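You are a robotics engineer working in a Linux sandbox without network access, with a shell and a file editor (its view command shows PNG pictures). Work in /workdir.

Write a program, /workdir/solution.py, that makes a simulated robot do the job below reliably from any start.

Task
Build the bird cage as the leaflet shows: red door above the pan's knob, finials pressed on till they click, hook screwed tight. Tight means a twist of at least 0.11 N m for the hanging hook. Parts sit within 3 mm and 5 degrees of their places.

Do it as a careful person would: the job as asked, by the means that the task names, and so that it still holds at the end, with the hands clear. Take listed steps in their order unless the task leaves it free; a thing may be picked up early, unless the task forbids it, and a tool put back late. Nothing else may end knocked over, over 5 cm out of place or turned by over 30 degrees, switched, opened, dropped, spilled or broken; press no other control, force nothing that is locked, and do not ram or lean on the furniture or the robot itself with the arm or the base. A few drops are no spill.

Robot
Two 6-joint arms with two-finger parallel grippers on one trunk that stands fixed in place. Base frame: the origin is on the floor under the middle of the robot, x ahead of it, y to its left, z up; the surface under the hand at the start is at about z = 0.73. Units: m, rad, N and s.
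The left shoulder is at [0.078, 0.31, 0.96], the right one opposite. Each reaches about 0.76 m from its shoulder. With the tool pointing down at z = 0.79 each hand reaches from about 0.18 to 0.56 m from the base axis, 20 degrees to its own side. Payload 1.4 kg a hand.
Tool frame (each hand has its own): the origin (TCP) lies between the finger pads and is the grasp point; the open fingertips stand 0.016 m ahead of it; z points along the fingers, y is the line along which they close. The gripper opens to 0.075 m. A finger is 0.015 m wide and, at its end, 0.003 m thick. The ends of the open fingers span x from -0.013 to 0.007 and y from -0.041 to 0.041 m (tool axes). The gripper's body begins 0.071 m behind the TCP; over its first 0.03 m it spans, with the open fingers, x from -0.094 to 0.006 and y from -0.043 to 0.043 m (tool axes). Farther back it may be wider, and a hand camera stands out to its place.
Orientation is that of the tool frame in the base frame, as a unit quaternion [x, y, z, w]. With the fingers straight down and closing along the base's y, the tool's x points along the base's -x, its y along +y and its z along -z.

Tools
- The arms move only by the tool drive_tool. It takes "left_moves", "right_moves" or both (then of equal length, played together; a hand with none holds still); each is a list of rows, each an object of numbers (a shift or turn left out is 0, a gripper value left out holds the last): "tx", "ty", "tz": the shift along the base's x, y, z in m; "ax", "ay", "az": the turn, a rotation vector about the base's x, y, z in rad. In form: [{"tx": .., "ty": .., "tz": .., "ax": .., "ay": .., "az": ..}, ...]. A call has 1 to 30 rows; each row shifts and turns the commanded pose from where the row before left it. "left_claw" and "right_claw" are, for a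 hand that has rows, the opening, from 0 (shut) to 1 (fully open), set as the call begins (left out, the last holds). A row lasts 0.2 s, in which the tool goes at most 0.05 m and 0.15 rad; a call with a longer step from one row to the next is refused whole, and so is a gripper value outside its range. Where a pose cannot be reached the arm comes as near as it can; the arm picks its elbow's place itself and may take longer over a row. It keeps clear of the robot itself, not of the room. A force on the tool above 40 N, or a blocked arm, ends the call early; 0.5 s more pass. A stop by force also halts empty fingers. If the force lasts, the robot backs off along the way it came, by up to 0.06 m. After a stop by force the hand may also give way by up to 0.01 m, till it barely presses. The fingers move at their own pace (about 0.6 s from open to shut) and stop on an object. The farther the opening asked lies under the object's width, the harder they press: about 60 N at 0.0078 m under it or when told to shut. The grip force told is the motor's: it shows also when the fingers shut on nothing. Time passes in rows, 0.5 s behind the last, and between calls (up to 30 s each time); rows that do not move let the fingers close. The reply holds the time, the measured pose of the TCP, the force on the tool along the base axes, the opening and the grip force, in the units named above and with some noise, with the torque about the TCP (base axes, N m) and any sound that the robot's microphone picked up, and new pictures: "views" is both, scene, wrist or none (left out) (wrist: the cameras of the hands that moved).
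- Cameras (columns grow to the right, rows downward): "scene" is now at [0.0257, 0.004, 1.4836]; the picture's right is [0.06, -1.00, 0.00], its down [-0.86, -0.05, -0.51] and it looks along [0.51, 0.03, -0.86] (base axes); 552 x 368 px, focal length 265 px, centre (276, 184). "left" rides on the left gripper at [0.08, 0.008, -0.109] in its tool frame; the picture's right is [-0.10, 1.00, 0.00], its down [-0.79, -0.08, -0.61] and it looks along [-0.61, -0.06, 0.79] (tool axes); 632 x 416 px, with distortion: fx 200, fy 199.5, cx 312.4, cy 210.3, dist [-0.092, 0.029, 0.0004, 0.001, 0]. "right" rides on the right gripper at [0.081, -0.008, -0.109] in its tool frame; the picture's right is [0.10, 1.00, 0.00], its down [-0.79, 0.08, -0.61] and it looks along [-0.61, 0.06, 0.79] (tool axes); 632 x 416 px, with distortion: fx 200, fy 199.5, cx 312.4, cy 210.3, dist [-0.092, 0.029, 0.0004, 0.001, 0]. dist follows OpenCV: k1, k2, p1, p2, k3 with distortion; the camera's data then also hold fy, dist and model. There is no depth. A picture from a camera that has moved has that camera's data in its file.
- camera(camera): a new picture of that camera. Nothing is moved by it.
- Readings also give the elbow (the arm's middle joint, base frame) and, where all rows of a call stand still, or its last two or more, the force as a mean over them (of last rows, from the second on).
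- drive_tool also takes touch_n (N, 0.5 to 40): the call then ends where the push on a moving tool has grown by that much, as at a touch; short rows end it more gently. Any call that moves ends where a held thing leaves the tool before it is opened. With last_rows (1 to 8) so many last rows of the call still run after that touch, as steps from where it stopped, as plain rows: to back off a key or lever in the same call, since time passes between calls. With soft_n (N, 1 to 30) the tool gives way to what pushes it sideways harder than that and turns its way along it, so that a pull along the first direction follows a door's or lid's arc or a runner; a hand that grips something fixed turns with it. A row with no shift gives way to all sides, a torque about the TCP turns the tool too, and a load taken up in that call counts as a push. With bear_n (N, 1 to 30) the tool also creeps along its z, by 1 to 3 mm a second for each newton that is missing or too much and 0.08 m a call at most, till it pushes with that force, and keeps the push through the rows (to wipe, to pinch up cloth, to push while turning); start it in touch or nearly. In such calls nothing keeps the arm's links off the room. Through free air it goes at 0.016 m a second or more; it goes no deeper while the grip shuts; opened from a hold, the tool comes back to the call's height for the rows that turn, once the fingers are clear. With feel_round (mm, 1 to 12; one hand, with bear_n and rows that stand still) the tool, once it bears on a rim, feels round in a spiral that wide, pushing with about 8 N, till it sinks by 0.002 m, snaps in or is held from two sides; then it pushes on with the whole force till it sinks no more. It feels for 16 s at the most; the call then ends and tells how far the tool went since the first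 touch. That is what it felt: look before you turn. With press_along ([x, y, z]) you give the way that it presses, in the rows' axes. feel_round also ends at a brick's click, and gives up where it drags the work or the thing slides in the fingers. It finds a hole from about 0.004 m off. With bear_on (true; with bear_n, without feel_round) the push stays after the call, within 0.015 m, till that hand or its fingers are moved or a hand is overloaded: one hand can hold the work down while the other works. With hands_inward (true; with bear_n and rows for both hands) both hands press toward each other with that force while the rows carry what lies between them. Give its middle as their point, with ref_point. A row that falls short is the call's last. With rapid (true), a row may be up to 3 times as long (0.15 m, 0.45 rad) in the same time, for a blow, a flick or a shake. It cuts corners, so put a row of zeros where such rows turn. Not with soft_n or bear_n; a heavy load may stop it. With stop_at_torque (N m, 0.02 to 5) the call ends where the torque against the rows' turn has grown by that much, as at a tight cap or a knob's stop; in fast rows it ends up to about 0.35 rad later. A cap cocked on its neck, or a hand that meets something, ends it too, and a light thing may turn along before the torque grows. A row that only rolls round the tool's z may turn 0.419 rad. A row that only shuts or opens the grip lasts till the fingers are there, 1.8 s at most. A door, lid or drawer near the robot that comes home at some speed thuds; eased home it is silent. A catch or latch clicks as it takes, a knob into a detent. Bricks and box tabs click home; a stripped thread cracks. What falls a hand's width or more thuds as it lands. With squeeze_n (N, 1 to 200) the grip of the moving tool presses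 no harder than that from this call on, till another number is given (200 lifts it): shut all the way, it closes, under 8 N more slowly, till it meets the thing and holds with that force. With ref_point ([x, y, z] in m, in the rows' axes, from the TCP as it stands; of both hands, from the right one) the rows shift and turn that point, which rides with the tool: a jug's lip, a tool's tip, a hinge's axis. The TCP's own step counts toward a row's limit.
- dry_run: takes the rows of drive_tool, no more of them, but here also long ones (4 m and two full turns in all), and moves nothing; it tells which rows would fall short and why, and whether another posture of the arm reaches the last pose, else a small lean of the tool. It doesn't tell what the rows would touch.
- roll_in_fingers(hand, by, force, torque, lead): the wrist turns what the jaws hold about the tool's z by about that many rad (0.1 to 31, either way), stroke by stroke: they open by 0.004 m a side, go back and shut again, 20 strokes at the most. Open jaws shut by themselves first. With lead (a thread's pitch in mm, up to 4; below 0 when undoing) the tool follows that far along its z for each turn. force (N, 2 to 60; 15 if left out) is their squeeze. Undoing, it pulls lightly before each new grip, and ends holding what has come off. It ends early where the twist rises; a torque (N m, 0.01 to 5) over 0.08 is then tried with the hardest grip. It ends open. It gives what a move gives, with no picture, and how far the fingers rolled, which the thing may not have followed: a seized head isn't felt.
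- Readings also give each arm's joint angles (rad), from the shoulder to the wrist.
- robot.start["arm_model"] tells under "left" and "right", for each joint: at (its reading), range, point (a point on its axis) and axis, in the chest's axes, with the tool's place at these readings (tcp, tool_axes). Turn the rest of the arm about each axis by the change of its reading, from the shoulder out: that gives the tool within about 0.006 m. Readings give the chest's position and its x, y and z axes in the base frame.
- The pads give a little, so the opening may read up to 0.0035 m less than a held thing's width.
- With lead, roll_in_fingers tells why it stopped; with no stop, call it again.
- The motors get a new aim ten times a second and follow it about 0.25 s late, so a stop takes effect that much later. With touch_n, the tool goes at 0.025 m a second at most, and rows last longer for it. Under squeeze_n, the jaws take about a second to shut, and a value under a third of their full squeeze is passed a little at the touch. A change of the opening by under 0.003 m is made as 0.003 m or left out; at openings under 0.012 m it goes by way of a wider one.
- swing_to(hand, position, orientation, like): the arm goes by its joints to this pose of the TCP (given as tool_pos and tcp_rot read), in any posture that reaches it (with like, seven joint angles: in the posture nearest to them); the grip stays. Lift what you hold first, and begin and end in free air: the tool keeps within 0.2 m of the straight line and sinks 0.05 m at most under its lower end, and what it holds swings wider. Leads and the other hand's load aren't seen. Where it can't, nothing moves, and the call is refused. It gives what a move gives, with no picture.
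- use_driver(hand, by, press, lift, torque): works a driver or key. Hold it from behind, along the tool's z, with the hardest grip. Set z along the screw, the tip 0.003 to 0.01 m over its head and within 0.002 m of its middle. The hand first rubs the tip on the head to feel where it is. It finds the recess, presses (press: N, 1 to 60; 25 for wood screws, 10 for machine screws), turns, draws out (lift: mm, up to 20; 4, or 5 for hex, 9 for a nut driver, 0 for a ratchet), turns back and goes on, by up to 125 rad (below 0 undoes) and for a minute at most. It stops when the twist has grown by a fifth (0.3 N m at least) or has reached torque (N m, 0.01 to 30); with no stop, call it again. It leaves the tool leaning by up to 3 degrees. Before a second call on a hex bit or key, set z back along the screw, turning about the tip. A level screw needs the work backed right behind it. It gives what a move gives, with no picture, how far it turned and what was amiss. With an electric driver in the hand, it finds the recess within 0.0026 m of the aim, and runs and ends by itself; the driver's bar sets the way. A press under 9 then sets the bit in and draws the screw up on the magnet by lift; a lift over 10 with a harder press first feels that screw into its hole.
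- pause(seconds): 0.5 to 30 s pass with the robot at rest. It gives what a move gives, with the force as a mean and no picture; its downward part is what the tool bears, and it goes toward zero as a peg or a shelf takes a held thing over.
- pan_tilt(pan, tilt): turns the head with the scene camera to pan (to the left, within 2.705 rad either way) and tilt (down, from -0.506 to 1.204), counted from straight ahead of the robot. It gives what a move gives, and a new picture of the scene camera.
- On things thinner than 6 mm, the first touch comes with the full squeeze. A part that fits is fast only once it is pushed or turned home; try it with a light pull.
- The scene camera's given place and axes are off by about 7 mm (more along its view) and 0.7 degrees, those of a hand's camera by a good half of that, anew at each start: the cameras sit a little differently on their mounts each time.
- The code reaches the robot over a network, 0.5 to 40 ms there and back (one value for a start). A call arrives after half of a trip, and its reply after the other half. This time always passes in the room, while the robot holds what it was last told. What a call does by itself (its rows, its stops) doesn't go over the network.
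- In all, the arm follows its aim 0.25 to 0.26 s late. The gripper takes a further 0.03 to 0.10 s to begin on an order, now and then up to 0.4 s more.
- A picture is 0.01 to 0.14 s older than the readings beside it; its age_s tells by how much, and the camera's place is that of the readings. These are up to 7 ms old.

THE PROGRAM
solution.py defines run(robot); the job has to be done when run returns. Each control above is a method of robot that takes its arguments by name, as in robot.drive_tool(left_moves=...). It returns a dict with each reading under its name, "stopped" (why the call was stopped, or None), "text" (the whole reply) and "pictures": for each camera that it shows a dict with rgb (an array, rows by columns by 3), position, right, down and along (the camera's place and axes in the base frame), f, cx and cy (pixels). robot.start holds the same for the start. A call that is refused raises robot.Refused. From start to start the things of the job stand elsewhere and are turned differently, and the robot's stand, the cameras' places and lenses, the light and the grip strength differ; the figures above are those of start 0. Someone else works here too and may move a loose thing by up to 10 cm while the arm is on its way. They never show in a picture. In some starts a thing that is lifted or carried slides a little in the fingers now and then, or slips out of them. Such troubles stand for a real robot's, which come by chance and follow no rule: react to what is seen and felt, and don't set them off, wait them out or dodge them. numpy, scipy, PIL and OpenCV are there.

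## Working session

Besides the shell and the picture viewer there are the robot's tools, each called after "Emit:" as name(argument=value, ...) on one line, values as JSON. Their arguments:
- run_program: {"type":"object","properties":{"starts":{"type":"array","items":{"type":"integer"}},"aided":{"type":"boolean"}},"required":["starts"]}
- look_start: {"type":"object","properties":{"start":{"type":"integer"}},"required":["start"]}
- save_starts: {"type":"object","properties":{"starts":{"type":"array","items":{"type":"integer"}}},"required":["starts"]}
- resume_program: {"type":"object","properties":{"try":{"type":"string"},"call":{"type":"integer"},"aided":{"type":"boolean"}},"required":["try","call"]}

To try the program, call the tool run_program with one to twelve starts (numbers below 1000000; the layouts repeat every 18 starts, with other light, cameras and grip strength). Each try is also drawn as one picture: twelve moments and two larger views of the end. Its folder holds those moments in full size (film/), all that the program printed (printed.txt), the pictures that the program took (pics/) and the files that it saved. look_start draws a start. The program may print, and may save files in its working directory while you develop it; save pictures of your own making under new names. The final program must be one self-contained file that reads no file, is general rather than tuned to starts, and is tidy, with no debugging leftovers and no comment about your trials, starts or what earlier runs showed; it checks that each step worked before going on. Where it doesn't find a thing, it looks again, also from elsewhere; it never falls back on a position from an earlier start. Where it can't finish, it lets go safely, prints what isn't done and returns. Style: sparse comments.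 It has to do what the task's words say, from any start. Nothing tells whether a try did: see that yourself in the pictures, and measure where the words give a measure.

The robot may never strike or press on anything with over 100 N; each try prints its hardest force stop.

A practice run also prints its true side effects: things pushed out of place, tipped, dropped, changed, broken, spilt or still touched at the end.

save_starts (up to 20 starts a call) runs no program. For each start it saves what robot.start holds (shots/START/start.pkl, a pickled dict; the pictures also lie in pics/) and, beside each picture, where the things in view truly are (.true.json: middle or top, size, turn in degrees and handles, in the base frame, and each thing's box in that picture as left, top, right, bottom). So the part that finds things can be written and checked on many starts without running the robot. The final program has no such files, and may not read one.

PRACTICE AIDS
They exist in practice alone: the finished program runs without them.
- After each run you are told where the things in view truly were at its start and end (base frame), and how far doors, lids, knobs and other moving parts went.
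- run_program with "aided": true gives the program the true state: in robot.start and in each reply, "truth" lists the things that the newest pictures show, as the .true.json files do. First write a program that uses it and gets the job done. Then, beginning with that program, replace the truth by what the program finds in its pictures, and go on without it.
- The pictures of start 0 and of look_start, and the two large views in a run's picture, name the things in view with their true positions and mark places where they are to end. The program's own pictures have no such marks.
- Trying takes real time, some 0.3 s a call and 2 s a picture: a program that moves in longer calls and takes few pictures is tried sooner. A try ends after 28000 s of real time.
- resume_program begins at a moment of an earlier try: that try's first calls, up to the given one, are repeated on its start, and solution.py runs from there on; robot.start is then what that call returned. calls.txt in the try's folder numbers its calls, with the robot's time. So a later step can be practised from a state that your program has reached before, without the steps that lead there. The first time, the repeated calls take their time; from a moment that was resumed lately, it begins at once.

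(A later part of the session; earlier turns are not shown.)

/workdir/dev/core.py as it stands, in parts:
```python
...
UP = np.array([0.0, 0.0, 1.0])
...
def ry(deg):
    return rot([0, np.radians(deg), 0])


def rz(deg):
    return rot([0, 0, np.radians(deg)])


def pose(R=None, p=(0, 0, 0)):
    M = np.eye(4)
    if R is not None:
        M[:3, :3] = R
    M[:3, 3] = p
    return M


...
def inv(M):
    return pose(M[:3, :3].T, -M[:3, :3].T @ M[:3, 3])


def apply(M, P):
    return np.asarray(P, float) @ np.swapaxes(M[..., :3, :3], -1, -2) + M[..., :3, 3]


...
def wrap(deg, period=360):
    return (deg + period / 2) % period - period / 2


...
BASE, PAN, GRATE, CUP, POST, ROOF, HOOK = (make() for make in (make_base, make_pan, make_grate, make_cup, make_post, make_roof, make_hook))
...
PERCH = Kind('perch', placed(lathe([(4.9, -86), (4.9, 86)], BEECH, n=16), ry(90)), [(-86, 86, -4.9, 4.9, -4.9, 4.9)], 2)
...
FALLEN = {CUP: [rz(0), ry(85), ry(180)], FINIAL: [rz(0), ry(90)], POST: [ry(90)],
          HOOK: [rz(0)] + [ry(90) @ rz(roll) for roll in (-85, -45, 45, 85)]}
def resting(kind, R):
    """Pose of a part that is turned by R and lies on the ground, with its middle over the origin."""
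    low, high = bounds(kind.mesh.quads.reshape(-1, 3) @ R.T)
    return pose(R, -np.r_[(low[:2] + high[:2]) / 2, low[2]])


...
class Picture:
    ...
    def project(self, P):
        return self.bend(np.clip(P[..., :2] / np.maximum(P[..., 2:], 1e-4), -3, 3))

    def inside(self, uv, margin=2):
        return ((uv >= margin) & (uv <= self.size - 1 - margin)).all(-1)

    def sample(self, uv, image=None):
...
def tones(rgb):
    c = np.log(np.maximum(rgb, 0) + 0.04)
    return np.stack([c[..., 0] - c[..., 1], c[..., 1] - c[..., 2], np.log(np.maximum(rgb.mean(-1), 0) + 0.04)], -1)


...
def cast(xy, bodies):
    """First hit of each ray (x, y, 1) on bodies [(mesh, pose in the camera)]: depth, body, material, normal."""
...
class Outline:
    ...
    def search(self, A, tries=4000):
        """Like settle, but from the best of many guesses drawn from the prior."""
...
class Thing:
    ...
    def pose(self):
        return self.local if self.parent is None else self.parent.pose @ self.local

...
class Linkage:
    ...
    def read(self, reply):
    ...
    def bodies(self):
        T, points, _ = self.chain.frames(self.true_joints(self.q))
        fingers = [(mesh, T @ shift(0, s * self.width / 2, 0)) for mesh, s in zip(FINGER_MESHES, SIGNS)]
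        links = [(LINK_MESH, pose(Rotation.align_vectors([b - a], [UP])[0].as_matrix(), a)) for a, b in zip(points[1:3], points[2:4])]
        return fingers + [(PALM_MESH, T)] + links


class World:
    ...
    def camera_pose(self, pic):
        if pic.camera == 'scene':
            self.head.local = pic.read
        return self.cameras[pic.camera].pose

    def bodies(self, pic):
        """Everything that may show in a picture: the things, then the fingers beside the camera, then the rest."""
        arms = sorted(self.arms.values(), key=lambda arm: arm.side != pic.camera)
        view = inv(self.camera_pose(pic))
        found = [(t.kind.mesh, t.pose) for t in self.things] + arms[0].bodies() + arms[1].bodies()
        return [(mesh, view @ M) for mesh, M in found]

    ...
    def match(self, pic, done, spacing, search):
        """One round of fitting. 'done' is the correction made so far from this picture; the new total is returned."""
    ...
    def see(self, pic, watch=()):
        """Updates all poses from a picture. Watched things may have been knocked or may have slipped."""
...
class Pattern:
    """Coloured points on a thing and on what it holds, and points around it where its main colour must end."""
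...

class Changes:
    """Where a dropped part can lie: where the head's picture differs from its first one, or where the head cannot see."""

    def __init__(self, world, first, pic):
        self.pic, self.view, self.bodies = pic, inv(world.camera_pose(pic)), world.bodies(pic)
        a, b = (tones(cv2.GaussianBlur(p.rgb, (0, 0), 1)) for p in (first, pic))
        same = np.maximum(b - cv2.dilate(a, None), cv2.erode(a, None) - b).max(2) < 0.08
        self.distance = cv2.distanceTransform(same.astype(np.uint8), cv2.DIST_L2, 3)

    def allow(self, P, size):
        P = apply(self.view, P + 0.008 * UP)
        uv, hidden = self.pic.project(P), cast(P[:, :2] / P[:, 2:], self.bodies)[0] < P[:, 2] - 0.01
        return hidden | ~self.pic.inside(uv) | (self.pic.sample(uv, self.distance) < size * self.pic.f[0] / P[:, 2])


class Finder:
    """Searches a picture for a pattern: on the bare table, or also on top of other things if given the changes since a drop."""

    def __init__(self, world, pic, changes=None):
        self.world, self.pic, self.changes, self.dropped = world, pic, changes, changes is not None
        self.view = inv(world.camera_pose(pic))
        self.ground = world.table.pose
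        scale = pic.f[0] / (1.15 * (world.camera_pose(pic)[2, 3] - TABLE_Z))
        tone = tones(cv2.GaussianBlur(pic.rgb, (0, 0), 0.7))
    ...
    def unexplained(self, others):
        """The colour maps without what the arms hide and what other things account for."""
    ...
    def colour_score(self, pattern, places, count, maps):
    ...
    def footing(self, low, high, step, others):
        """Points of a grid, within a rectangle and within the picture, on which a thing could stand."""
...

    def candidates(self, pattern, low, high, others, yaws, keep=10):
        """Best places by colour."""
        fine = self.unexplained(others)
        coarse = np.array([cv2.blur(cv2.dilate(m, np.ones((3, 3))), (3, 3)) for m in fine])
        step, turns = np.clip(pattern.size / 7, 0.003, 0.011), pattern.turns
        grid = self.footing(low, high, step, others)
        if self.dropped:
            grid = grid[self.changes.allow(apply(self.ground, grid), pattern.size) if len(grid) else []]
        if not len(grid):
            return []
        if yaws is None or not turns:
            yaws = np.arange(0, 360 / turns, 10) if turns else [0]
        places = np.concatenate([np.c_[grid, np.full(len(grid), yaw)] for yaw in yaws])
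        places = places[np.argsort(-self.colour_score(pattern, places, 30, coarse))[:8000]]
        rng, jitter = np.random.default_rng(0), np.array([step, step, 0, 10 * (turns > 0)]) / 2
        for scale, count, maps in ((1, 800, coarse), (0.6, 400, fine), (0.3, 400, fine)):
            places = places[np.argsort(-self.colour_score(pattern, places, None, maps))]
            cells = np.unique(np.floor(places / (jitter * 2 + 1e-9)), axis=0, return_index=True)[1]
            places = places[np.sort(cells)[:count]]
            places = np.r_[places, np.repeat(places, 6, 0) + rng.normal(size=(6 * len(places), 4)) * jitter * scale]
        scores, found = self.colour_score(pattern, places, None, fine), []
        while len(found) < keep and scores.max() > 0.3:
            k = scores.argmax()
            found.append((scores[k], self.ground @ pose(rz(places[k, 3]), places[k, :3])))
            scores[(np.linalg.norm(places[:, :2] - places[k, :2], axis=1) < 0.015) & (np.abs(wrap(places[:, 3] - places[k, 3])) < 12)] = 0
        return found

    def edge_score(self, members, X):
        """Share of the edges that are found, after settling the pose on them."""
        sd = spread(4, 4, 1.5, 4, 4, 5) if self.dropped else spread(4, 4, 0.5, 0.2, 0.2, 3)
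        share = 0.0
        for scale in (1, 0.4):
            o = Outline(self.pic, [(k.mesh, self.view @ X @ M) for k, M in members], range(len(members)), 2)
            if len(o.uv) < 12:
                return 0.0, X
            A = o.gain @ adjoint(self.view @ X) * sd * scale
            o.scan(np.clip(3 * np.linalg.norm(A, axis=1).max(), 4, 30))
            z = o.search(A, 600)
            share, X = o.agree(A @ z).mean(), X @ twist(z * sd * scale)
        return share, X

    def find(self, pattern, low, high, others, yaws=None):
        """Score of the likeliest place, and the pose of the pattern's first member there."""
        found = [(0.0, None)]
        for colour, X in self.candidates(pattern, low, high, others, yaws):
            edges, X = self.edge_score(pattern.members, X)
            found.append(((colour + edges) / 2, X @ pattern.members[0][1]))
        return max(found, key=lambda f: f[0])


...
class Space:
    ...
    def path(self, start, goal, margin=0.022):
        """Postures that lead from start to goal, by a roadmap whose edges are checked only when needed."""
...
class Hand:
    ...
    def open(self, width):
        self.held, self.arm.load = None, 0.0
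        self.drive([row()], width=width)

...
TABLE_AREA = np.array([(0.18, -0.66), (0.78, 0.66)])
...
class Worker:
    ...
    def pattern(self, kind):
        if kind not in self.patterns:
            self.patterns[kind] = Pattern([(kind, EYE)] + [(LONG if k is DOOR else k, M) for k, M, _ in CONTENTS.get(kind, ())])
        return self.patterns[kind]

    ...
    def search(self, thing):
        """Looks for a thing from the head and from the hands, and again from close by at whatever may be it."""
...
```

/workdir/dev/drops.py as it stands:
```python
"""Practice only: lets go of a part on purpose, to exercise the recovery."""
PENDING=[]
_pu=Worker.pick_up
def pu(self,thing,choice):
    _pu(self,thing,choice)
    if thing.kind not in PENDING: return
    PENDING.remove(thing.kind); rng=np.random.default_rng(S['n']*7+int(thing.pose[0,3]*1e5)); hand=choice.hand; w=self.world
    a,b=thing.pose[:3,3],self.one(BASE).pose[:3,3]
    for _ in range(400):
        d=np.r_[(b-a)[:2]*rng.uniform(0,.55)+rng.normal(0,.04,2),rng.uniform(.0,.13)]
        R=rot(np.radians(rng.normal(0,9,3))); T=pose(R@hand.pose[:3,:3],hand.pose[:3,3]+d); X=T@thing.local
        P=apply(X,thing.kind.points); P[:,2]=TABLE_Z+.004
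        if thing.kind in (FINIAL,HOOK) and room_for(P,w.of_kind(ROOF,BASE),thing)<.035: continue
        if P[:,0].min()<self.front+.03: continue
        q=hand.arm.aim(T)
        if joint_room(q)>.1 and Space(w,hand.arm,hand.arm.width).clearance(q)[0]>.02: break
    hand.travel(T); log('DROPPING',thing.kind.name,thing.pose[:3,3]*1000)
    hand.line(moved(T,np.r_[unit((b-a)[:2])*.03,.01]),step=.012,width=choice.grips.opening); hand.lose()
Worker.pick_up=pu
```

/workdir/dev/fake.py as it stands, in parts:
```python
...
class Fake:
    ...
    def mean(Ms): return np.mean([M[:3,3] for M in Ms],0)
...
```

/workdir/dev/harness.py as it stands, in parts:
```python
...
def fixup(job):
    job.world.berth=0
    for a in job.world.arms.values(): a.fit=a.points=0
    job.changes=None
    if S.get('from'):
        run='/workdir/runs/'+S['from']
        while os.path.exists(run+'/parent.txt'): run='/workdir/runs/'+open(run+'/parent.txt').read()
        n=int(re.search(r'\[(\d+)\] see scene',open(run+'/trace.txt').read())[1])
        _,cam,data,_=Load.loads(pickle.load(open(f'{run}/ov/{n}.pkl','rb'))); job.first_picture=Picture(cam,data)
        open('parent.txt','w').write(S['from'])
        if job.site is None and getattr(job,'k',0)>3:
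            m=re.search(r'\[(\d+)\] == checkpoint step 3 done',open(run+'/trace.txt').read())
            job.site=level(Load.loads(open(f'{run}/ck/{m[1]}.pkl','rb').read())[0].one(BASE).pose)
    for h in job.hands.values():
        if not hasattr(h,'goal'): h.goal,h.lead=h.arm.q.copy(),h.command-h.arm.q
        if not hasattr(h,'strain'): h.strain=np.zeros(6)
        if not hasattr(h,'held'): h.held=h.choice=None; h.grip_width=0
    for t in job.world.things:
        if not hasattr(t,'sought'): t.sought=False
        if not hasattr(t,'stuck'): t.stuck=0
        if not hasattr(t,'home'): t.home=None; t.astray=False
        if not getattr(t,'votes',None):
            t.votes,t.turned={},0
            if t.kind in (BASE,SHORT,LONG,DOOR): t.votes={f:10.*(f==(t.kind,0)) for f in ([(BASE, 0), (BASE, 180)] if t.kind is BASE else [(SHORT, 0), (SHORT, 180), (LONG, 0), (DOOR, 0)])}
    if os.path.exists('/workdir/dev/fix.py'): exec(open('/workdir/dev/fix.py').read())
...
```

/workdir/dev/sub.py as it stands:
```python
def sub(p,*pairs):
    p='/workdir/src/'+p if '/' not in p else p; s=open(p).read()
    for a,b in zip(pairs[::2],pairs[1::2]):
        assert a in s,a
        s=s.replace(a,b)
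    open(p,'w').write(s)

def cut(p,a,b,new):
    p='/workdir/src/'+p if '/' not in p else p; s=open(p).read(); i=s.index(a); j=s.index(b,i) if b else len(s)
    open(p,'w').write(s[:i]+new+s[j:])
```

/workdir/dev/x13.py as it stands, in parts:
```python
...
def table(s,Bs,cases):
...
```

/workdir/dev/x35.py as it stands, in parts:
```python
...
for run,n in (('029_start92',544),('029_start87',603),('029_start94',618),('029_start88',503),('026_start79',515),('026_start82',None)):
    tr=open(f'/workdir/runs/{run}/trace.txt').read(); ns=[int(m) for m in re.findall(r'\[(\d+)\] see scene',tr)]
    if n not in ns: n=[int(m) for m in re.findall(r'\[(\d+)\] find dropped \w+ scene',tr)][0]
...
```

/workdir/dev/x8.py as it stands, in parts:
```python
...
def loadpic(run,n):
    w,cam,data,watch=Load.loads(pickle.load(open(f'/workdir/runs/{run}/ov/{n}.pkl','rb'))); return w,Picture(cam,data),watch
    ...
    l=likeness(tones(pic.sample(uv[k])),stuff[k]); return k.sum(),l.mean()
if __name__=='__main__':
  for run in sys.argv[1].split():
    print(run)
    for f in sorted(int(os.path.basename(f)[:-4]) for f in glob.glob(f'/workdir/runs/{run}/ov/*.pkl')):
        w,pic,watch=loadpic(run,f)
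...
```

View /workdir/v/a.png

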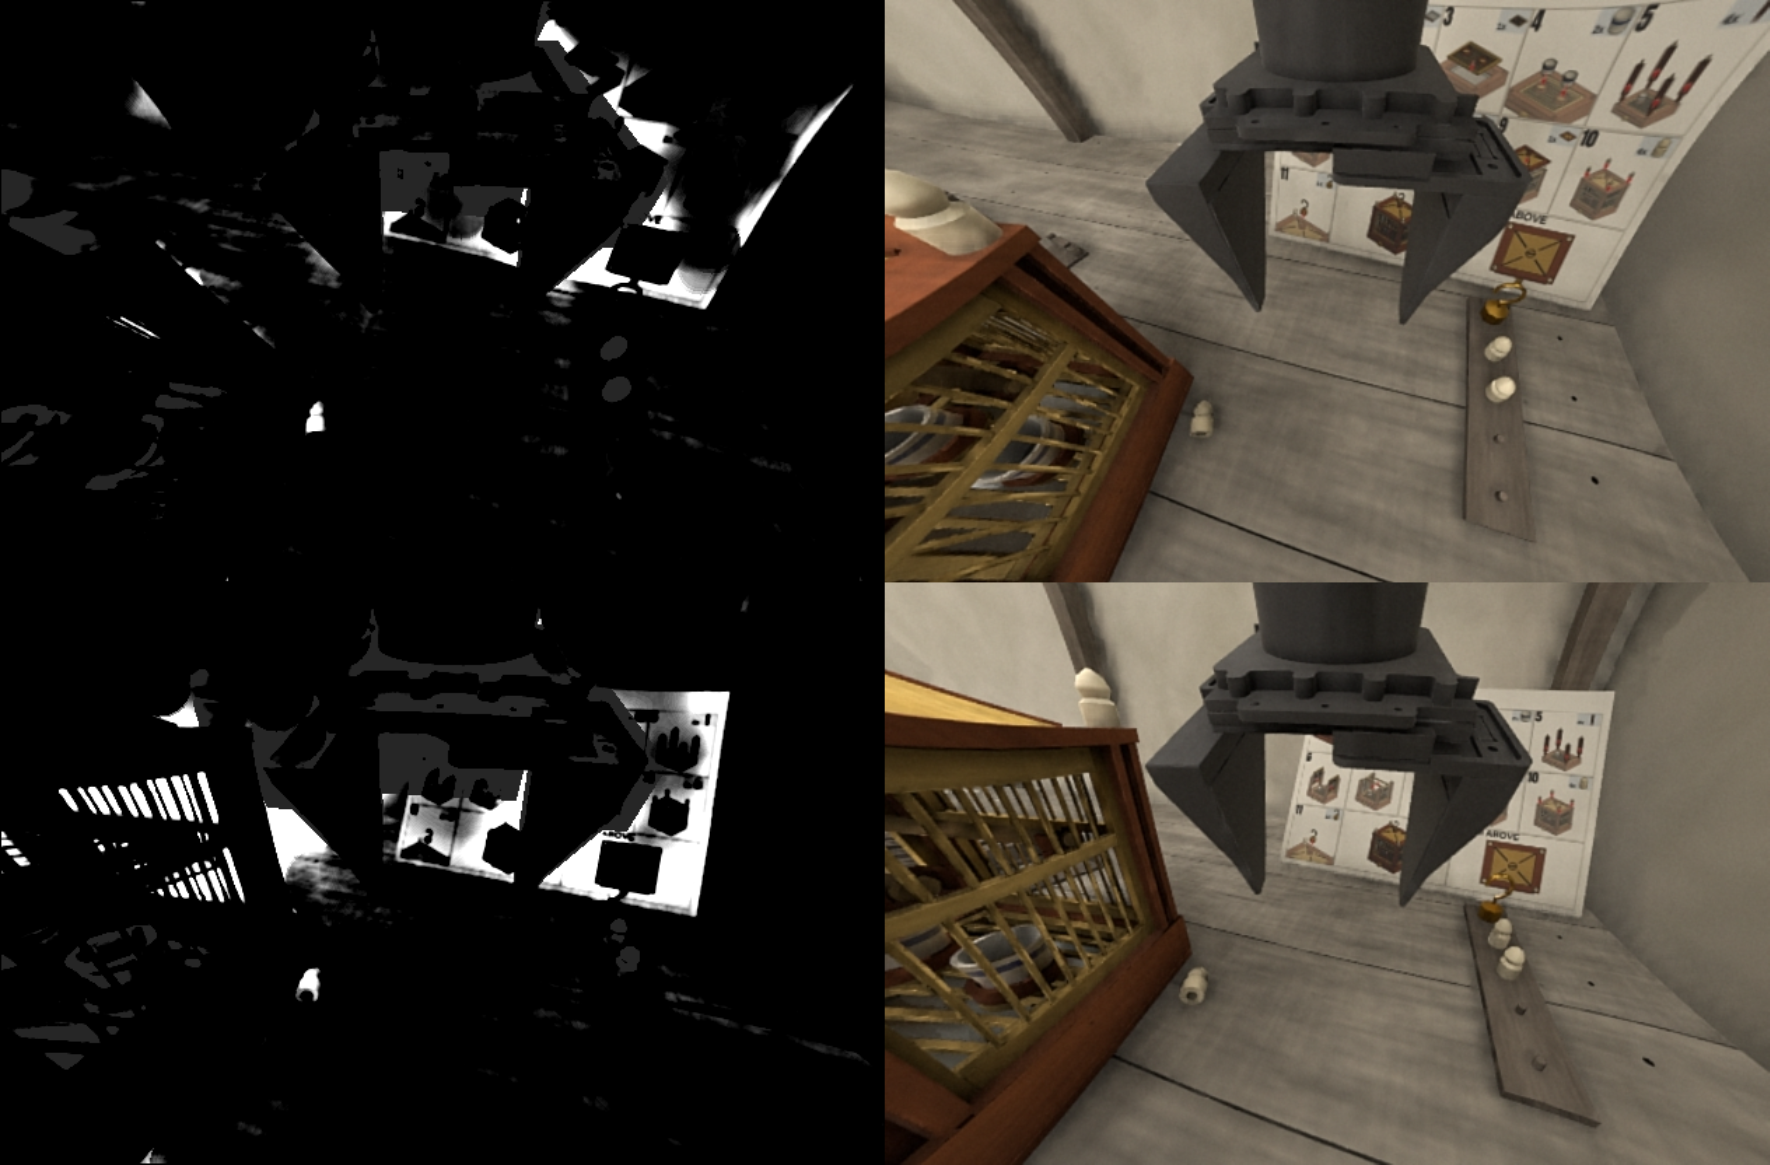

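```bash
cd /workdir && cp -r src src_bak_030 && grep -c "find dropped" runs/02[3-9]*/trace.txt | grep -v ":0" | tr '\n' ' '; echo; cat dev/x24.py; sed -n 145,175p src/b_parts.py; cat dev/sub.py; grep -n "first_picture\|changes\|scene_picture\|def search\|\.search" dev/dry.py dev/x25.py | head
```

```text
runs/025_start60/trace.txt:29 runs/025_start61/trace.txt:23 runs/025_start62/trace.txt:51 runs/025_start63/trace.txt:51 runs/025_start64/trace.txt:42 runs/025_start65/trace.txt:34 runs/025_start66/trace.txt:28 runs/025_start67/trace.txt:42 runs/025_start68/trace.txt:4 runs/025_start69/trace.txt:28 runs/025_start70/trace.txt:26 runs/025_start71/trace.txt:22 runs/026_start77/trace.txt:1 runs/026_start79/trace.txt:2 runs/026_start82/trace.txt:2 runs/026_start83/trace.txt:2 runs/027_start82/trace.txt:4 runs/028_start79/trace.txt:22 runs/029_start87/trace.txt:28 runs/029_start88/trace.txt:12 runs/029_start92/trace.txt:164 runs/029_start94/trace.txt:19 
from x22 import *
from collections import Counter
job,t=case(sys.argv[1],int(sys.argv[2]),sys.argv[3]); w=job.world
job.park_both()
print(t.pose[:3,3]*1000, tilt_of(t.pose), yaw_of(t.pose), 'front',job.front)
for f in w.fences: print('fence',np.round((f.centres-f.halves)*1000).astype(int).tolist()[:2],np.round((f.centres+f.halves)*1000).astype(int).tolist()[:2])
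g=job.grips_for(t)
for hand in job.hands.values():
    src=job.lifted(t)
    T=np.array([X@g.poses for X in src]); away=g.aways@src[0][:3,:3].T
    Q=hand.arm.reach(np.r_[T,[moved(T[0],d*away) for d in (0.02,0.05)]])
    room=joint_room(Q).min(0)
    print(hand.side,len(room),'reachable',(room>0.03).sum())
    space=Space(w,hand.arm,g.opening,[t],pad_points(g.width),alone=True)
    res=[]
    for i in np.flatnonzero(room>0.03):
        c=space.clearance(Q[:,i]); k=c.argmin()
        res.append((round(c.min()*1000,1),i,np.round(g.frames[i][:3,3]*1000).tolist(),'tilt %.0f'%(180-tilt_of(T[0,i])),k,blame(space,Q[k,i])))
    for r in sorted(res,key=lambda r:-r[0])[:8]: print('  ',*r)
    """Standard deviations given in mm and degrees."""
    return np.r_[np.multiply((x, y, z), MM), np.radians((roll, pitch, yaw))]


# How a dropped part can come to rest, if not just upright
FALLEN = {CUP: [rz(0), ry(85), ry(180)], FINIAL: [rz(0), ry(90)], POST: [ry(90)],
          HOOK: [rz(0)] + [ry(90) @ rz(roll) for roll in (-85, -45, 45, 85)]}


def resting(kind, R):
    """Pose of a part that is turned by R and lies on the ground, with its middle over the origin."""
    low, high = bounds(kind.mesh.quads.reshape(-1, 3) @ R.T)
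    return pose(R, -np.r_[(low[:2] + high[:2]) / 2, low[2]])


def settled(kind, X):
    """The pose of rest on the ground that is nearest to X."""
    change = min((tilt_of(R) - tilt_of(X) for R in FALLEN.get(kind, [EYE])), key=abs)
    R = rot(np.radians(change) * unit(np.cross(UP, X[:3, 2]))) @ X[:3, :3]
    return moved(resting(kind, R), (X - resting(kind, X[:3, :3]))[:3, 3] * (1, 1, 0))


# What stands in each holder, and how loosely
CONTENTS = {
    BLOCK: [(POST, at(x, 0, 5.8), spread(0.7, 0.7, 0.4, 0.7, 0.7, 5)) for x in (-78, -26, 26, 78)],
    RACK: [(kind, at(0, 52.2 * (i - 1.5), 7.7), spread(3, 0.6, 0.3, 1.5, 0.2, 0.4)) for i, kind in enumerate((SHORT, SHORT, LONG, DOOR))],
    REST: [(PERCH, at(0, y, 20.6), spread(3, 0.7, 0.5, 0.01, 0.3, 0.5)) for y in (-20, 20)],
    STRIP: [(FINIAL, at(x, 0, 7), spread(3, 3, 0.3, 0.3, 0.3, 0.01)) for x in (-88, -46, -4, 38)]
    + [(HOOK, at(86, 0, 7, -90), spread(3, 3, 0.3, 0.3, 0.3, 15))],
}

def sub(p,*pairs):
    p='/workdir/src/'+p if '/' not in p else p; s=open(p).read()
    for a,b in zip(pairs[::2],pairs[1::2]):
        assert a in s,a
        s=s.replace(a,b)
    open(p,'w').write(s)

def cut(p,a,b,new):
    p='/workdir/src/'+p if '/' not in p else p; s=open(p).read(); i=s.index(a); j=s.index(b,i) if b else len(s)
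    open(p,'w').write(s[:i]+new+s[j:])
dev/dry.py:31:Job.tell_apart=tell_apart; Job.notice_changes=lambda s:None
dev/x25.py:4:def search(self,thing):
dev/x25.py:6:Job.search=search
```

```bash
cd /workdir && grep -h "find dropped\|truth\|TROUBLE\|EXP\|drop" runs/025_start60/trace.txt | cut -c1-210 | head -50; cat dev/exp.py | head -60
```

```text
[127] TROUBLE the cup slipped out
[129] find dropped cup scene 0.72 [ 513.9 -342.1  734.3] t1 r101 | 0.85 [ 517.6 -354.9  749.6] t84 r-0 | 0.90 [ 511.2 -340.7  764.7] t178 r-78 |
[129] truth ['feed cup [322, -476, 745] [0.036, 0.034, 0.03]', 'feed cup [495, -359, 759] [0.036, 0.034, 0.03]']
[131] find dropped cup right 0.58 [ 680.4 -265.1  726.6] t4 r-28 | 0.74 [ 517.5 -355.7  752. ] t90 r1 | 0.76 [ 675.5 -262.9  757.4] t180 r36 |
[132] TROUBLE the cup cannot be stood up
[134] TROUBLE the cup cannot be stood up
[135] TROUBLE the cup cannot be stood up
[136] TROUBLE the cup cannot be stood up
[149] TROUBLE the cup slipped out
[151] find dropped cup scene 0.72 [ 513.9 -342.3  733.9] t1 r100 | 0.86 [ 501.8 -328.9  749.9] t86 r-0 | 0.91 [ 512.1 -341.8  764.3] t178 r-81 |
[151] truth ['feed cup [283, -347, 747] [0.036, 0.034, 0.03]', 'feed cup [495, -359, 759] [0.036, 0.034, 0.03]']
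[153] find dropped cup right 0.49 [ 622.6 -153.9  734.8] t2 r-18 | 0.72 [ 517.7 -355.6  751.7] t90 r1 | 0.64 [ 513.4 -346.3  763.5] t177 r124 |
[154] TROUBLE the cup cannot be stood up
[156] TROUBLE the cup cannot be stood up
[157] TROUBLE the cup cannot be stood up
[158] TROUBLE the cup cannot be stood up
[171] TROUBLE the post slipped out
[173] find dropped post scene 0.90 [361.3 142.6 737.2] t89 r0 |
[173] truth ['grooved post [370, 333, 832] [0.022, 0.022, 0.193]', 'grooved post [367, 281, 832] [0.022, 0.022, 0.193]', 'grooved post [365, 229, 832] [0.022, 0.022, 0.193]', 'grooved post [272, 186, 741] [0.02
[241] TROUBLE the finial slipped out
[243] find dropped finial scene 0.73 [ 692.5 -105.4  725. ] t1 r-21 | 0.87 [ 313.9 -339.7  736.6] t90 r0 |
[243] truth []
[245] find dropped finial right 0.62 [ 295.7 -334.1  727.8] t1 r104 | 0.65 [466.1 -88.5 735.4] t90 r0 |
[247] find dropped finial right 0.63 [ 301.4 -337.7  727.8] t1 r21 | 0.71 [ 315.4 -342.6  736.3] t89 r-0 |
[250] TROUBLE the finial is not where it was
[252] find dropped finial scene 0.67 [547.2 -76.  725.6] t1 r-40 | 0.89 [ 313.9 -339.9  736.5] t90 r0 |
[252] truth []
[254] find dropped finial right 0.64 [ 296.  -334.2  727.7] t1 r122 | 0.65 [ 317.  -335.4  736.6] t90 r1 |
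[256] find dropped finial right 0.71 [ 298.3 -332.8  727.7] t1 r16 | 0.75 [ 317.8 -336.2  736.6] t90 r-0 |
[258] find dropped finial right 0.67 [ 405.9 -321.2  727.6] t1 r23 | 0.70 [ 290.9 -332.   736.3] t89 r-0 |
[261] TROUBLE the finial is not where it was
[263] find dropped finial scene 0.69 [ 401.4 -437.5  727.4] t0 r-15 | 0.89 [ 313.8 -339.5  736.5] t90 r0 |
[263] truth []
[265] find dropped finial right 0.66 [ 296.2 -334.   727.7] t1 r66 | 0.66 [ 316.2 -341.   736.7] t90 r0 |
[267] find dropped finial right 0.72 [ 299.2 -332.6  727.9] t1 r-28 | 0.78 [ 317.9 -336.9  736.6] t91 r0 |
[269] find dropped finial right 0.68 [ 410.6 -320.9  727.2] t1 r60 | 0.69 [ 291.7 -331.2  736.2] t89 r-0 |
[272] TROUBLE the finial is not where it was
[274] find dropped finial scene 0.70 [ 401.4 -437.   727.4] t0 r-1 | 0.88 [ 313.8 -339.6  736.5] t90 r0 |
[274] truth []
[276] find dropped finial right 0.59 [ 298.3 -334.9  727.7] t1 r42 | 0.67 [ 290.2 -328.7  737. ] t92 r-0 |
[279] TROUBLE the finial is not where it was
[293] TROUBLE the finial slipped out
[295] find dropped finial scene 0.69 [ 401.3 -437.5  727.4] t0 r-11 | 0.91 [ 356.3 -249.3  735.9] t90 r0 |
[295] truth []
[297] find dropped finial right 0.72 [ 407.7 -172.9  726.9] t1 r13 | 0.55 [246.3 -61.4 736.4] t90 r-1 |
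[300] TROUBLE the finial is not where it was
[302] find dropped finial scene 0.70 [ 690.  -104.8  724.9] t1 r-21 | 0.89 [ 355.5 -249.9  735.9] t90 r0 |
[302] truth []
[304] find dropped finial right 0.78 [ 344.7 -250.8  727.5] t2 r104 | 0.94 [ 356.2 -251.   735.9] t89 r0 |
[338] TROUBLE the finial cannot be set down
exec(open('/workdir/dev/drops.py').read(),globals())
def experiment(job):
    steps=list(job.steps())
    def do(name,f):
        try: job.attempt(f); log('RESULT',name,'ok')
        except Trouble as e:
            log('RESULT',name,'FAILED',e); job.give_up()
            for t in job.world.things:
                if t.astray or (t.parent is job.world.table and t.home and t.kind not in (BASE,PAN)): t.astray=False; t.seated=True
        checkpoint(job,name)
    for k in range(6): job.k=k; job.attempt(steps[k][1])
    for k,kind in ((6,CUP),(7,CUP),(8,POST)):
        PENDING[:]=[kind]; job.k=k; do(kind.name,steps[k][1])
    def move(t):
        def f():
            X=pose(None,(0.33,-0.2 if t.kind is not PERCH else 0.2,0.85))
            c=job.fetch(t,[(None,[X@T,moved(X@T,.03*UP)]) for T in HEADINGS[::3]])
            if t.home[0] is job.world.table: job.put_back(c.hand)
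        return f
    for t in job.world.of_kind(FINIAL)[:2]+job.world.of_kind(HOOK)+job.world.of_kind(PERCH)[:1]:
        PENDING[:]=[t.kind]; do(t.kind.name,move(t))
```

```bash
cd /workdir && cp dev/core.py dev/core_old.py && python3 - <<'E'
import sys; sys.path.insert(0,'dev')
from sub import *
cut('f_find.py','class Changes:','class Finder:','''class Changes:
    """Where a dropped part can lie: where the head's picture differs from its first one, or where the head cannot see."""

    def __init__(self, world, first, pic, lost):
        self.pic, self.view = pic, inv(world.camera_pose(pic))
        self.bodies = [body for body, thing in zip_longest(world.bodies(pic), world.things) if thing is not lost]
        a, b = (tones(cv2.GaussianBlur(p.rgb, (0, 0), 1)) for p in (first, pic))
        same = np.maximum(b - cv2.dilate(a, None), cv2.erode(a, None) - b).max(2) < 0.08
        self.distance = cv2.distanceTransform(same.astype(np.uint8), cv2.DIST_L2, 3)

    def allow(self, P, within):
        P = apply(self.view, P)
        uv, hidden = self.pic.project(P), cast(P[:, :2] / P[:, 2:], self.bodies)[0] < P[:, 2] - 0.01
        return hidden | ~self.pic.inside(uv) | (self.pic.sample(uv, self.distance) < within * self.pic.f[0] / P[:, 2])


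''')
cut('f_find.py','    def candidates(self','    def edge_score','''    def ranked(self, places, scores, count):
        """The best places. For a dropped part no one patch of table gets more than a tenth of them."""
        places = places[np.argsort(-scores)]
        if self.dropped:
            patch = np.floor(places[:, :2] / 0.03) @ (1, 1000)
            order = np.argsort(patch, kind='stable')
            rank = np.arange(len(order)) - np.searchsorted(patch[order], patch[order])
            places = places[np.sort(order[rank < count / 10])]
        return places[:count]

    def candidates(self, pattern, low, high, others, yaws):
        """Best places by colour."""
        fine = self.unexplained(others)
        coarse = np.array([cv2.blur(cv2.dilate(m, np.ones((3, 3))), (3, 3)) for m in fine])
        step, turns = np.clip(pattern.size / 7, 0.003, 0.011), pattern.turns
        grid = self.footing(low, high, step, others)
        if self.dropped and len(grid):
            grid = grid[self.changes.allow(apply(self.ground, grid + 0.008 * UP), pattern.size)]
        if not len(grid):
            return []
        if yaws is None or not turns:
            yaws = np.arange(0, 360 / turns, 10) if turns else [0]
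        places = np.concatenate([np.c_[grid, np.full(len(grid), yaw)] for yaw in yaws])
        places = self.ranked(places, self.colour_score(pattern, places, 30, coarse), 8000)
        rng, jitter = np.random.default_rng(0), np.array([step, step, 0, 10 * (turns > 0)]) / 2
        for scale, count, maps in ((1, 800, coarse), (0.6, 400, fine), (0.3, 400, fine)):
            scores = self.colour_score(pattern, places, None, maps)
            order = np.argsort(-scores)
            order = order[np.unique(np.floor(places[order] / (jitter * 2 + 1e-9)), axis=0, return_index=True)[1]]
            places = self.ranked(places[order], scores[order], count)
            places = np.r_[places, np.repeat(places, 6, 0) + rng.normal(size=(6 * len(places), 4)) * jitter * scale]
        scores, tried, found = self.colour_score(pattern, places, None, fine), np.zeros(len(places)), []
        while len(found) < (40 if self.dropped else 10) and scores.max() > 0.3:
            k = scores.argmax()
            found.append((scores[k], self.ground @ pose(rz(places[k, 3]), places[k, :3])))
            near = np.linalg.norm(places[:, :2] - places[k, :2], axis=1) < 0.015
            tried += near
            scores[near & ((np.abs(wrap(places[:, 3] - places[k, 3])) < 12) | (tried >= 10))] = 0
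        return found

''')
sub('f_find.py','''            found.append(((colour + edges) / 2, X @ pattern.members[0][1]))
''','''            if not self.dropped or self.changes.allow(apply(X, pattern.points[~pattern.outside]), 0.007).mean() > 0.8:
                found.append(((colour + edges) / 2, X @ pattern.members[0][1]))
''')
E
head -20 src/a_geo.py; grep -n "def bodies" -A8 src/e_world.py
```

```text
import re
from collections import Counter
from contextlib import suppress
from copy import copy
from functools import cache, cached_property, partial
from itertools import islice, product

import cv2
import numpy as np
from scipy.ndimage import gaussian_filter1d
from scipy.sparse import coo_matrix
from scipy.sparse.csgraph import dijkstra
from scipy.spatial.distance import cdist
from scipy.spatial.transform import Rotation

MM = 0.001
EYE = np.eye(4)
UP = np.array([0.0, 0.0, 1.0])
DOWN = np.diag([-1.0, 1.0, -1.0])

96:    def bodies(self):
97-        T, points, _ = self.chain.frames(self.true_joints(self.q))
98-        fingers = [(mesh, T @ shift(0, s * self.width / 2, 0)) for mesh, s in zip(FINGER_MESHES, SIGNS)]
99-        links = [(LINK_MESH, pose(Rotation.align_vectors([b - a], [UP])[0].as_matrix(), a)) for a, b in zip(points[1:3], points[2:4])]
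100-        return fingers + [(PALM_MESH, T)] + links
101-
102-
103-class World:
104-    """One Kalman filter over the arms, the cameras and the things, fed by edges in the pictures."""
--
178:    def bodies(self, pic):
179-        """Everything that may show in a picture: the things, then the fingers beside the camera, then the rest."""
180-        arms = sorted(self.arms.values(), key=lambda arm: arm.side != pic.camera)
181-        view = inv(self.camera_pose(pic))
182-        found = [(t.kind.mesh, t.pose) for t in self.things] + arms[0].bodies() + arms[1].bodies()
183-        return [(mesh, view @ M) for mesh, M in found]
184-
185-    def outline(self, pic, spacing, only=None):
186-        """Edge points, and for each body the Jacobian of its twist in the camera's frame."""
```

```bash
cd /workdir && python3 - <<'E'
import sys; sys.path.insert(0,'dev')
from sub import *
sub('f_find.py','def __init__(self, world, first, pic, lost):','def __init__(self, world, first, pic):',
'[body for body, thing in zip_longest(world.bodies(pic), world.things) if thing is not lost]','[(t.kind.mesh, self.view @ t.pose) for t in world.things if not t.astray]')
E
python3 dev/build.py; cat > dev/x42.py <<'E'
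# regression of the dropped-part finder on recorded searches
import sys; sys.path.insert(0,'/workdir/dev')
from x8 import *
import core, time
def cases(run):
    L=open(f'/workdir/runs/{run}/trace.txt').read().split('\n')
    root=run
    while os.path.exists(f'/workdir/runs/{root}/parent.txt'): root=open(f'/workdir/runs/{root}/parent.txt').read()
    m=re.search(r'\[(\d+)\] see scene',open(f'/workdir/runs/{root}/trace.txt').read())
    first=loadpic(root,int(m[1]))[1]
    ns=sorted(int(os.path.basename(f)[:-4]) for f in glob.glob(f'/workdir/runs/{run}/ov/*.pkl'))
    scene=None; out=[]
    for k,l in enumerate(L):
        m=re.match(r'\[(\d+)\] find dropped (\w+) (\w+)',l)
        if not m: continue
        n=int(m[1])
        if m[3]=='scene': scene=n
        if n not in ns or scene not in ns: continue
        end=None
        for l2 in L[k+1:]:
            if re.search('nudge|slipped|RESULT',l2): break
            if 'TROUBLE missed' in l2: end=None
            if m2:=re.match(r'\[(\d+)\] drive_tool.*squeeze_n',l2): end=int(m2[1]); break
        if end is None: continue
        nxt=[x for x in ns if x>end][:1]
        if not nxt: continue
        w2=loadpic(run,nxt[0])[0]
        held=[i for i,t in enumerate(w2.things) if t.in_hand and t.kind.name==m[2] and t.home and t.home[0] is w2.table]
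        if held: out.append((n,scene,held[0],w2.table.pose@w2.things[held[0]].home[1]))
    return first,out
def test(run,first,n,scene,i,ref):
    w,p,_=loadpic(run,scene); w.things[i].astray=True; w.berth=0
    for t in w.things: t.astray=t is w.things[i]
    harness._see(w,p); ch=Changes(w,first,p)
    w,pic,_=loadpic(run,n); w.berth=0; harness._see(w,pic); thing=w.things[i]; kind=thing.kind
    mid=apply(ref,kind.points).mean(0); uv=pic.project(apply(inv(w.camera_pose(pic)),mid[None]))
    if not pic.inside(uv)[0]: return
    others=[t for t in w.things if t is not thing]; low,high=np.clip([mid[:2]-.25,mid[:2]+.25],*TABLE_AREA)
    rests=FALLEN.get(kind,[rz(0)])
    if kind in (POST,PERCH): rests=[ry(l)@rests[0] for l in (0,-12,12)]
    t0=time.time(); f=Finder(w,pic,ch); found=[f.find(Pattern([(kind,resting(kind,R))]),low,high,others) for R in rests]
    s,X=max(found,key=lambda f:f[0])
    if X is None: print(run,n,kind.name,pic.camera,'NONE'); return
    d=np.linalg.norm(apply(X,kind.points).mean(0)-mid)*1000; a=np.degrees(np.arccos(np.clip(X[:3,2]@ref[:3,2],-1,1)))
    print(run,n,kind.name,pic.camera,'%.2f d %.0f ang %.0f'%(s,d,a),'ok' if d<15 and (a<25 or kind is PERCH) else 'near' if d<30 else 'FAR','%.1fs'%(time.time()-t0),flush=True)
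if __name__=='__main__':
    for run in sys.argv[1].split():
        first,cs=cases(run)
        for c in cs: test(run,first,*c)
E
export OMP_NUM_THREADS=1
(timeout 560 python3 dev/x42.py "025_start60 025_start61 025_start62 025_start63 025_start64 025_start65 026_start79 026_start82 029_start88" > /tmp/a.txt 2>&1 & timeout 560 python3 dev/x42.py "025_start66 025_start67 025_start68 025_start69 025_start70 025_start71 026_start83 027_start82 028_start79 029_start94" > /tmp/b.txt 2>&1; wait); cat /tmp/a.txt /tmp/b.txt | grep -v " ok " ; cat /tmp/a.txt /tmp/b.txt | grep -c " ok "
```

```text
025_start60 173 post scene 0.90 d 16 ang 12 near 3.4s
025_start60 295 finial scene 0.94 d 8 ang 171 near 2.2s
025_start60 302 finial scene 0.94 d 8 ang 177 near 2.2s
025_start61 18 pan scene NONE
025_start61 417 finial scene 0.88 d 6 ang 90 near 1.3s
025_start62 130 cup scene 0.89 d 12 ang 93 near 2.5s
025_start62 152 cup scene 0.80 d 7 ang 179 near 2.6s
025_start62 190 cup scene 0.97 d 3 ang 92 near 2.5s
025_start62 340 finial scene 0.97 d 30 ang 90 FAR 1.8s
025_start62 342 finial right 0.97 d 31 ang 91 FAR 1.8s
025_start62 344 finial right 0.98 d 31 ang 90 FAR 1.7s
025_start62 373 hook scene 0.87 d 27 ang 95 near 4.1s
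025_start62 375 hook right 0.66 d 29 ang 97 near 5.6s
025_start63 145 cup scene 0.82 d 9 ang 93 near 2.4s
025_start64 269 finial scene 0.98 d 4 ang 160 near 1.3s
025_start64 289 finial scene 0.95 d 5 ang 177 near 1.3s
025_start64 308 finial scene 0.96 d 4 ang 177 near 1.4s
025_start64 327 finial scene 0.98 d 4 ang 174 near 1.3s
025_start64 346 finial scene 0.93 d 4 ang 176 near 1.3s
025_start64 365 finial scene 0.98 d 5 ang 166 near 1.3s
025_start64 410 finial scene 0.89 d 8 ang 159 near 1.8s
025_start64 412 finial right 0.69 d 169 ang 41 FAR 2.1s
025_start64 417 finial left 0.50 d 100 ang 57 FAR 1.6s
025_start64 438 finial scene 0.77 d 7 ang 90 near 1.8s
025_start64 444 finial scene 0.78 d 7 ang 90 near 1.8s
025_start64 446 finial left 0.65 d 252 ang 90 FAR 2.0s
025_start64 449 finial right 0.71 d 244 ang 89 FAR 1.7s
025_start65 34 pan scene NONE
025_start65 170 cup scene 0.80 d 10 ang 81 near 2.5s
025_start65 211 cup scene 0.85 d 81 ang 0 FAR 2.9s
025_start65 250 post scene 0.65 d 68 ang 166 FAR 3.0s
025_start65 252 post right 0.59 d 51 ang 11 FAR 4.9s
025_start65 396 finial scene 0.84 d 9 ang 90 near 1.4s
025_start65 458 hook scene 0.74 d 34 ang 153 FAR 4.1s
025_start65 485 hook scene 0.81 d 31 ang 177 FAR 4.1s
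029_start88 523 finial scene 0.79 d 7 ang 90 near 2.3s
029_start88 615 finial scene 0.85 d 9 ang 90 near 2.4s
025_start66 133 cup scene 0.89 d 3 ang 95 near 3.0s
025_start66 154 cup scene 0.77 d 7 ang 94 near 3.4s
025_start66 350 finial scene 0.84 d 7 ang 90 near 1.7s
025_start66 384 finial scene 0.96 d 3 ang 86 near 1.9s
025_start66 404 finial scene 0.93 d 9 ang 90 near 2.0s
025_start66 434 hook scene 0.84 d 37 ang 114 FAR 3.2s
025_start66 473 hook scene 0.86 d 17 ang 90 near 4.7s
025_start67 252 post scene 0.74 d 19 ang 15 near 2.5s
025_start67 422 hook scene 0.83 d 13 ang 39 near 3.6s
025_start67 461 hook scene 0.89 d 18 ang 91 near 4.2s
025_start69 154 cup scene 0.79 d 7 ang 99 near 3.0s
025_start69 156 cup right 0.85 d 129 ang 5 FAR 3.8s
025_start69 174 cup scene 0.80 d 70 ang 97 FAR 3.3s
025_start69 205 cup scene 0.83 d 71 ang 180 FAR 3.0s
025_start69 243 post scene 0.75 d 18 ang 12 near 2.5s
025_start69 468 finial scene 0.75 d 7 ang 90 near 1.6s
025_start69 474 finial scene 0.70 d 132 ang 90 FAR 1.6s
025_start70 178 cup scene 0.76 d 15 ang 85 near 2.5s
025_start70 513 finial scene 0.81 d 9 ang 90 near 1.7s
025_start70 525 finial right 0.83 d 298 ang 89 FAR 1.9s
025_start70 553 finial scene 0.90 d 9 ang 90 near 1.3s
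025_start70 609 hook scene 0.84 d 27 ang 90 near 3.3s
025_start71 150 cup scene 0.86 d 4 ang 179 near 3.5s
026_start83 38 pan scene NONE
026_start83 40 pan left NONE
027_start82 420 perch scene 0.76 d 20 ang 11 near 2.0s
028_start79 533 finial scene 0.93 d 8 ang 175 near 1.2s
028_start79 553 finial scene 0.71 d 7 ang 90 near 1.0s
028_start79 673 finial scene 0.81 d 6 ang 91 near 1.2s
028_start79 681 finial scene 0.80 d 8 ang 90 near 1.1s
028_start79 690 finial scene 0.80 d 6 ang 91 near 1.1s
028_start79 703 finial scene 0.80 d 6 ang 91 near 1.2s
029_start94 632 hook scene 0.82 d 17 ang 90 near 4.3s
029_start94 702 hook scene 0.46 d 12 ang 52 near 5.3s
029_start94 703 hook scene 0.46 d 15 ang 32 near 5.3s
029_start94 707 hook scene 0.47 d 25 ang 117 near 4.5s
158
```

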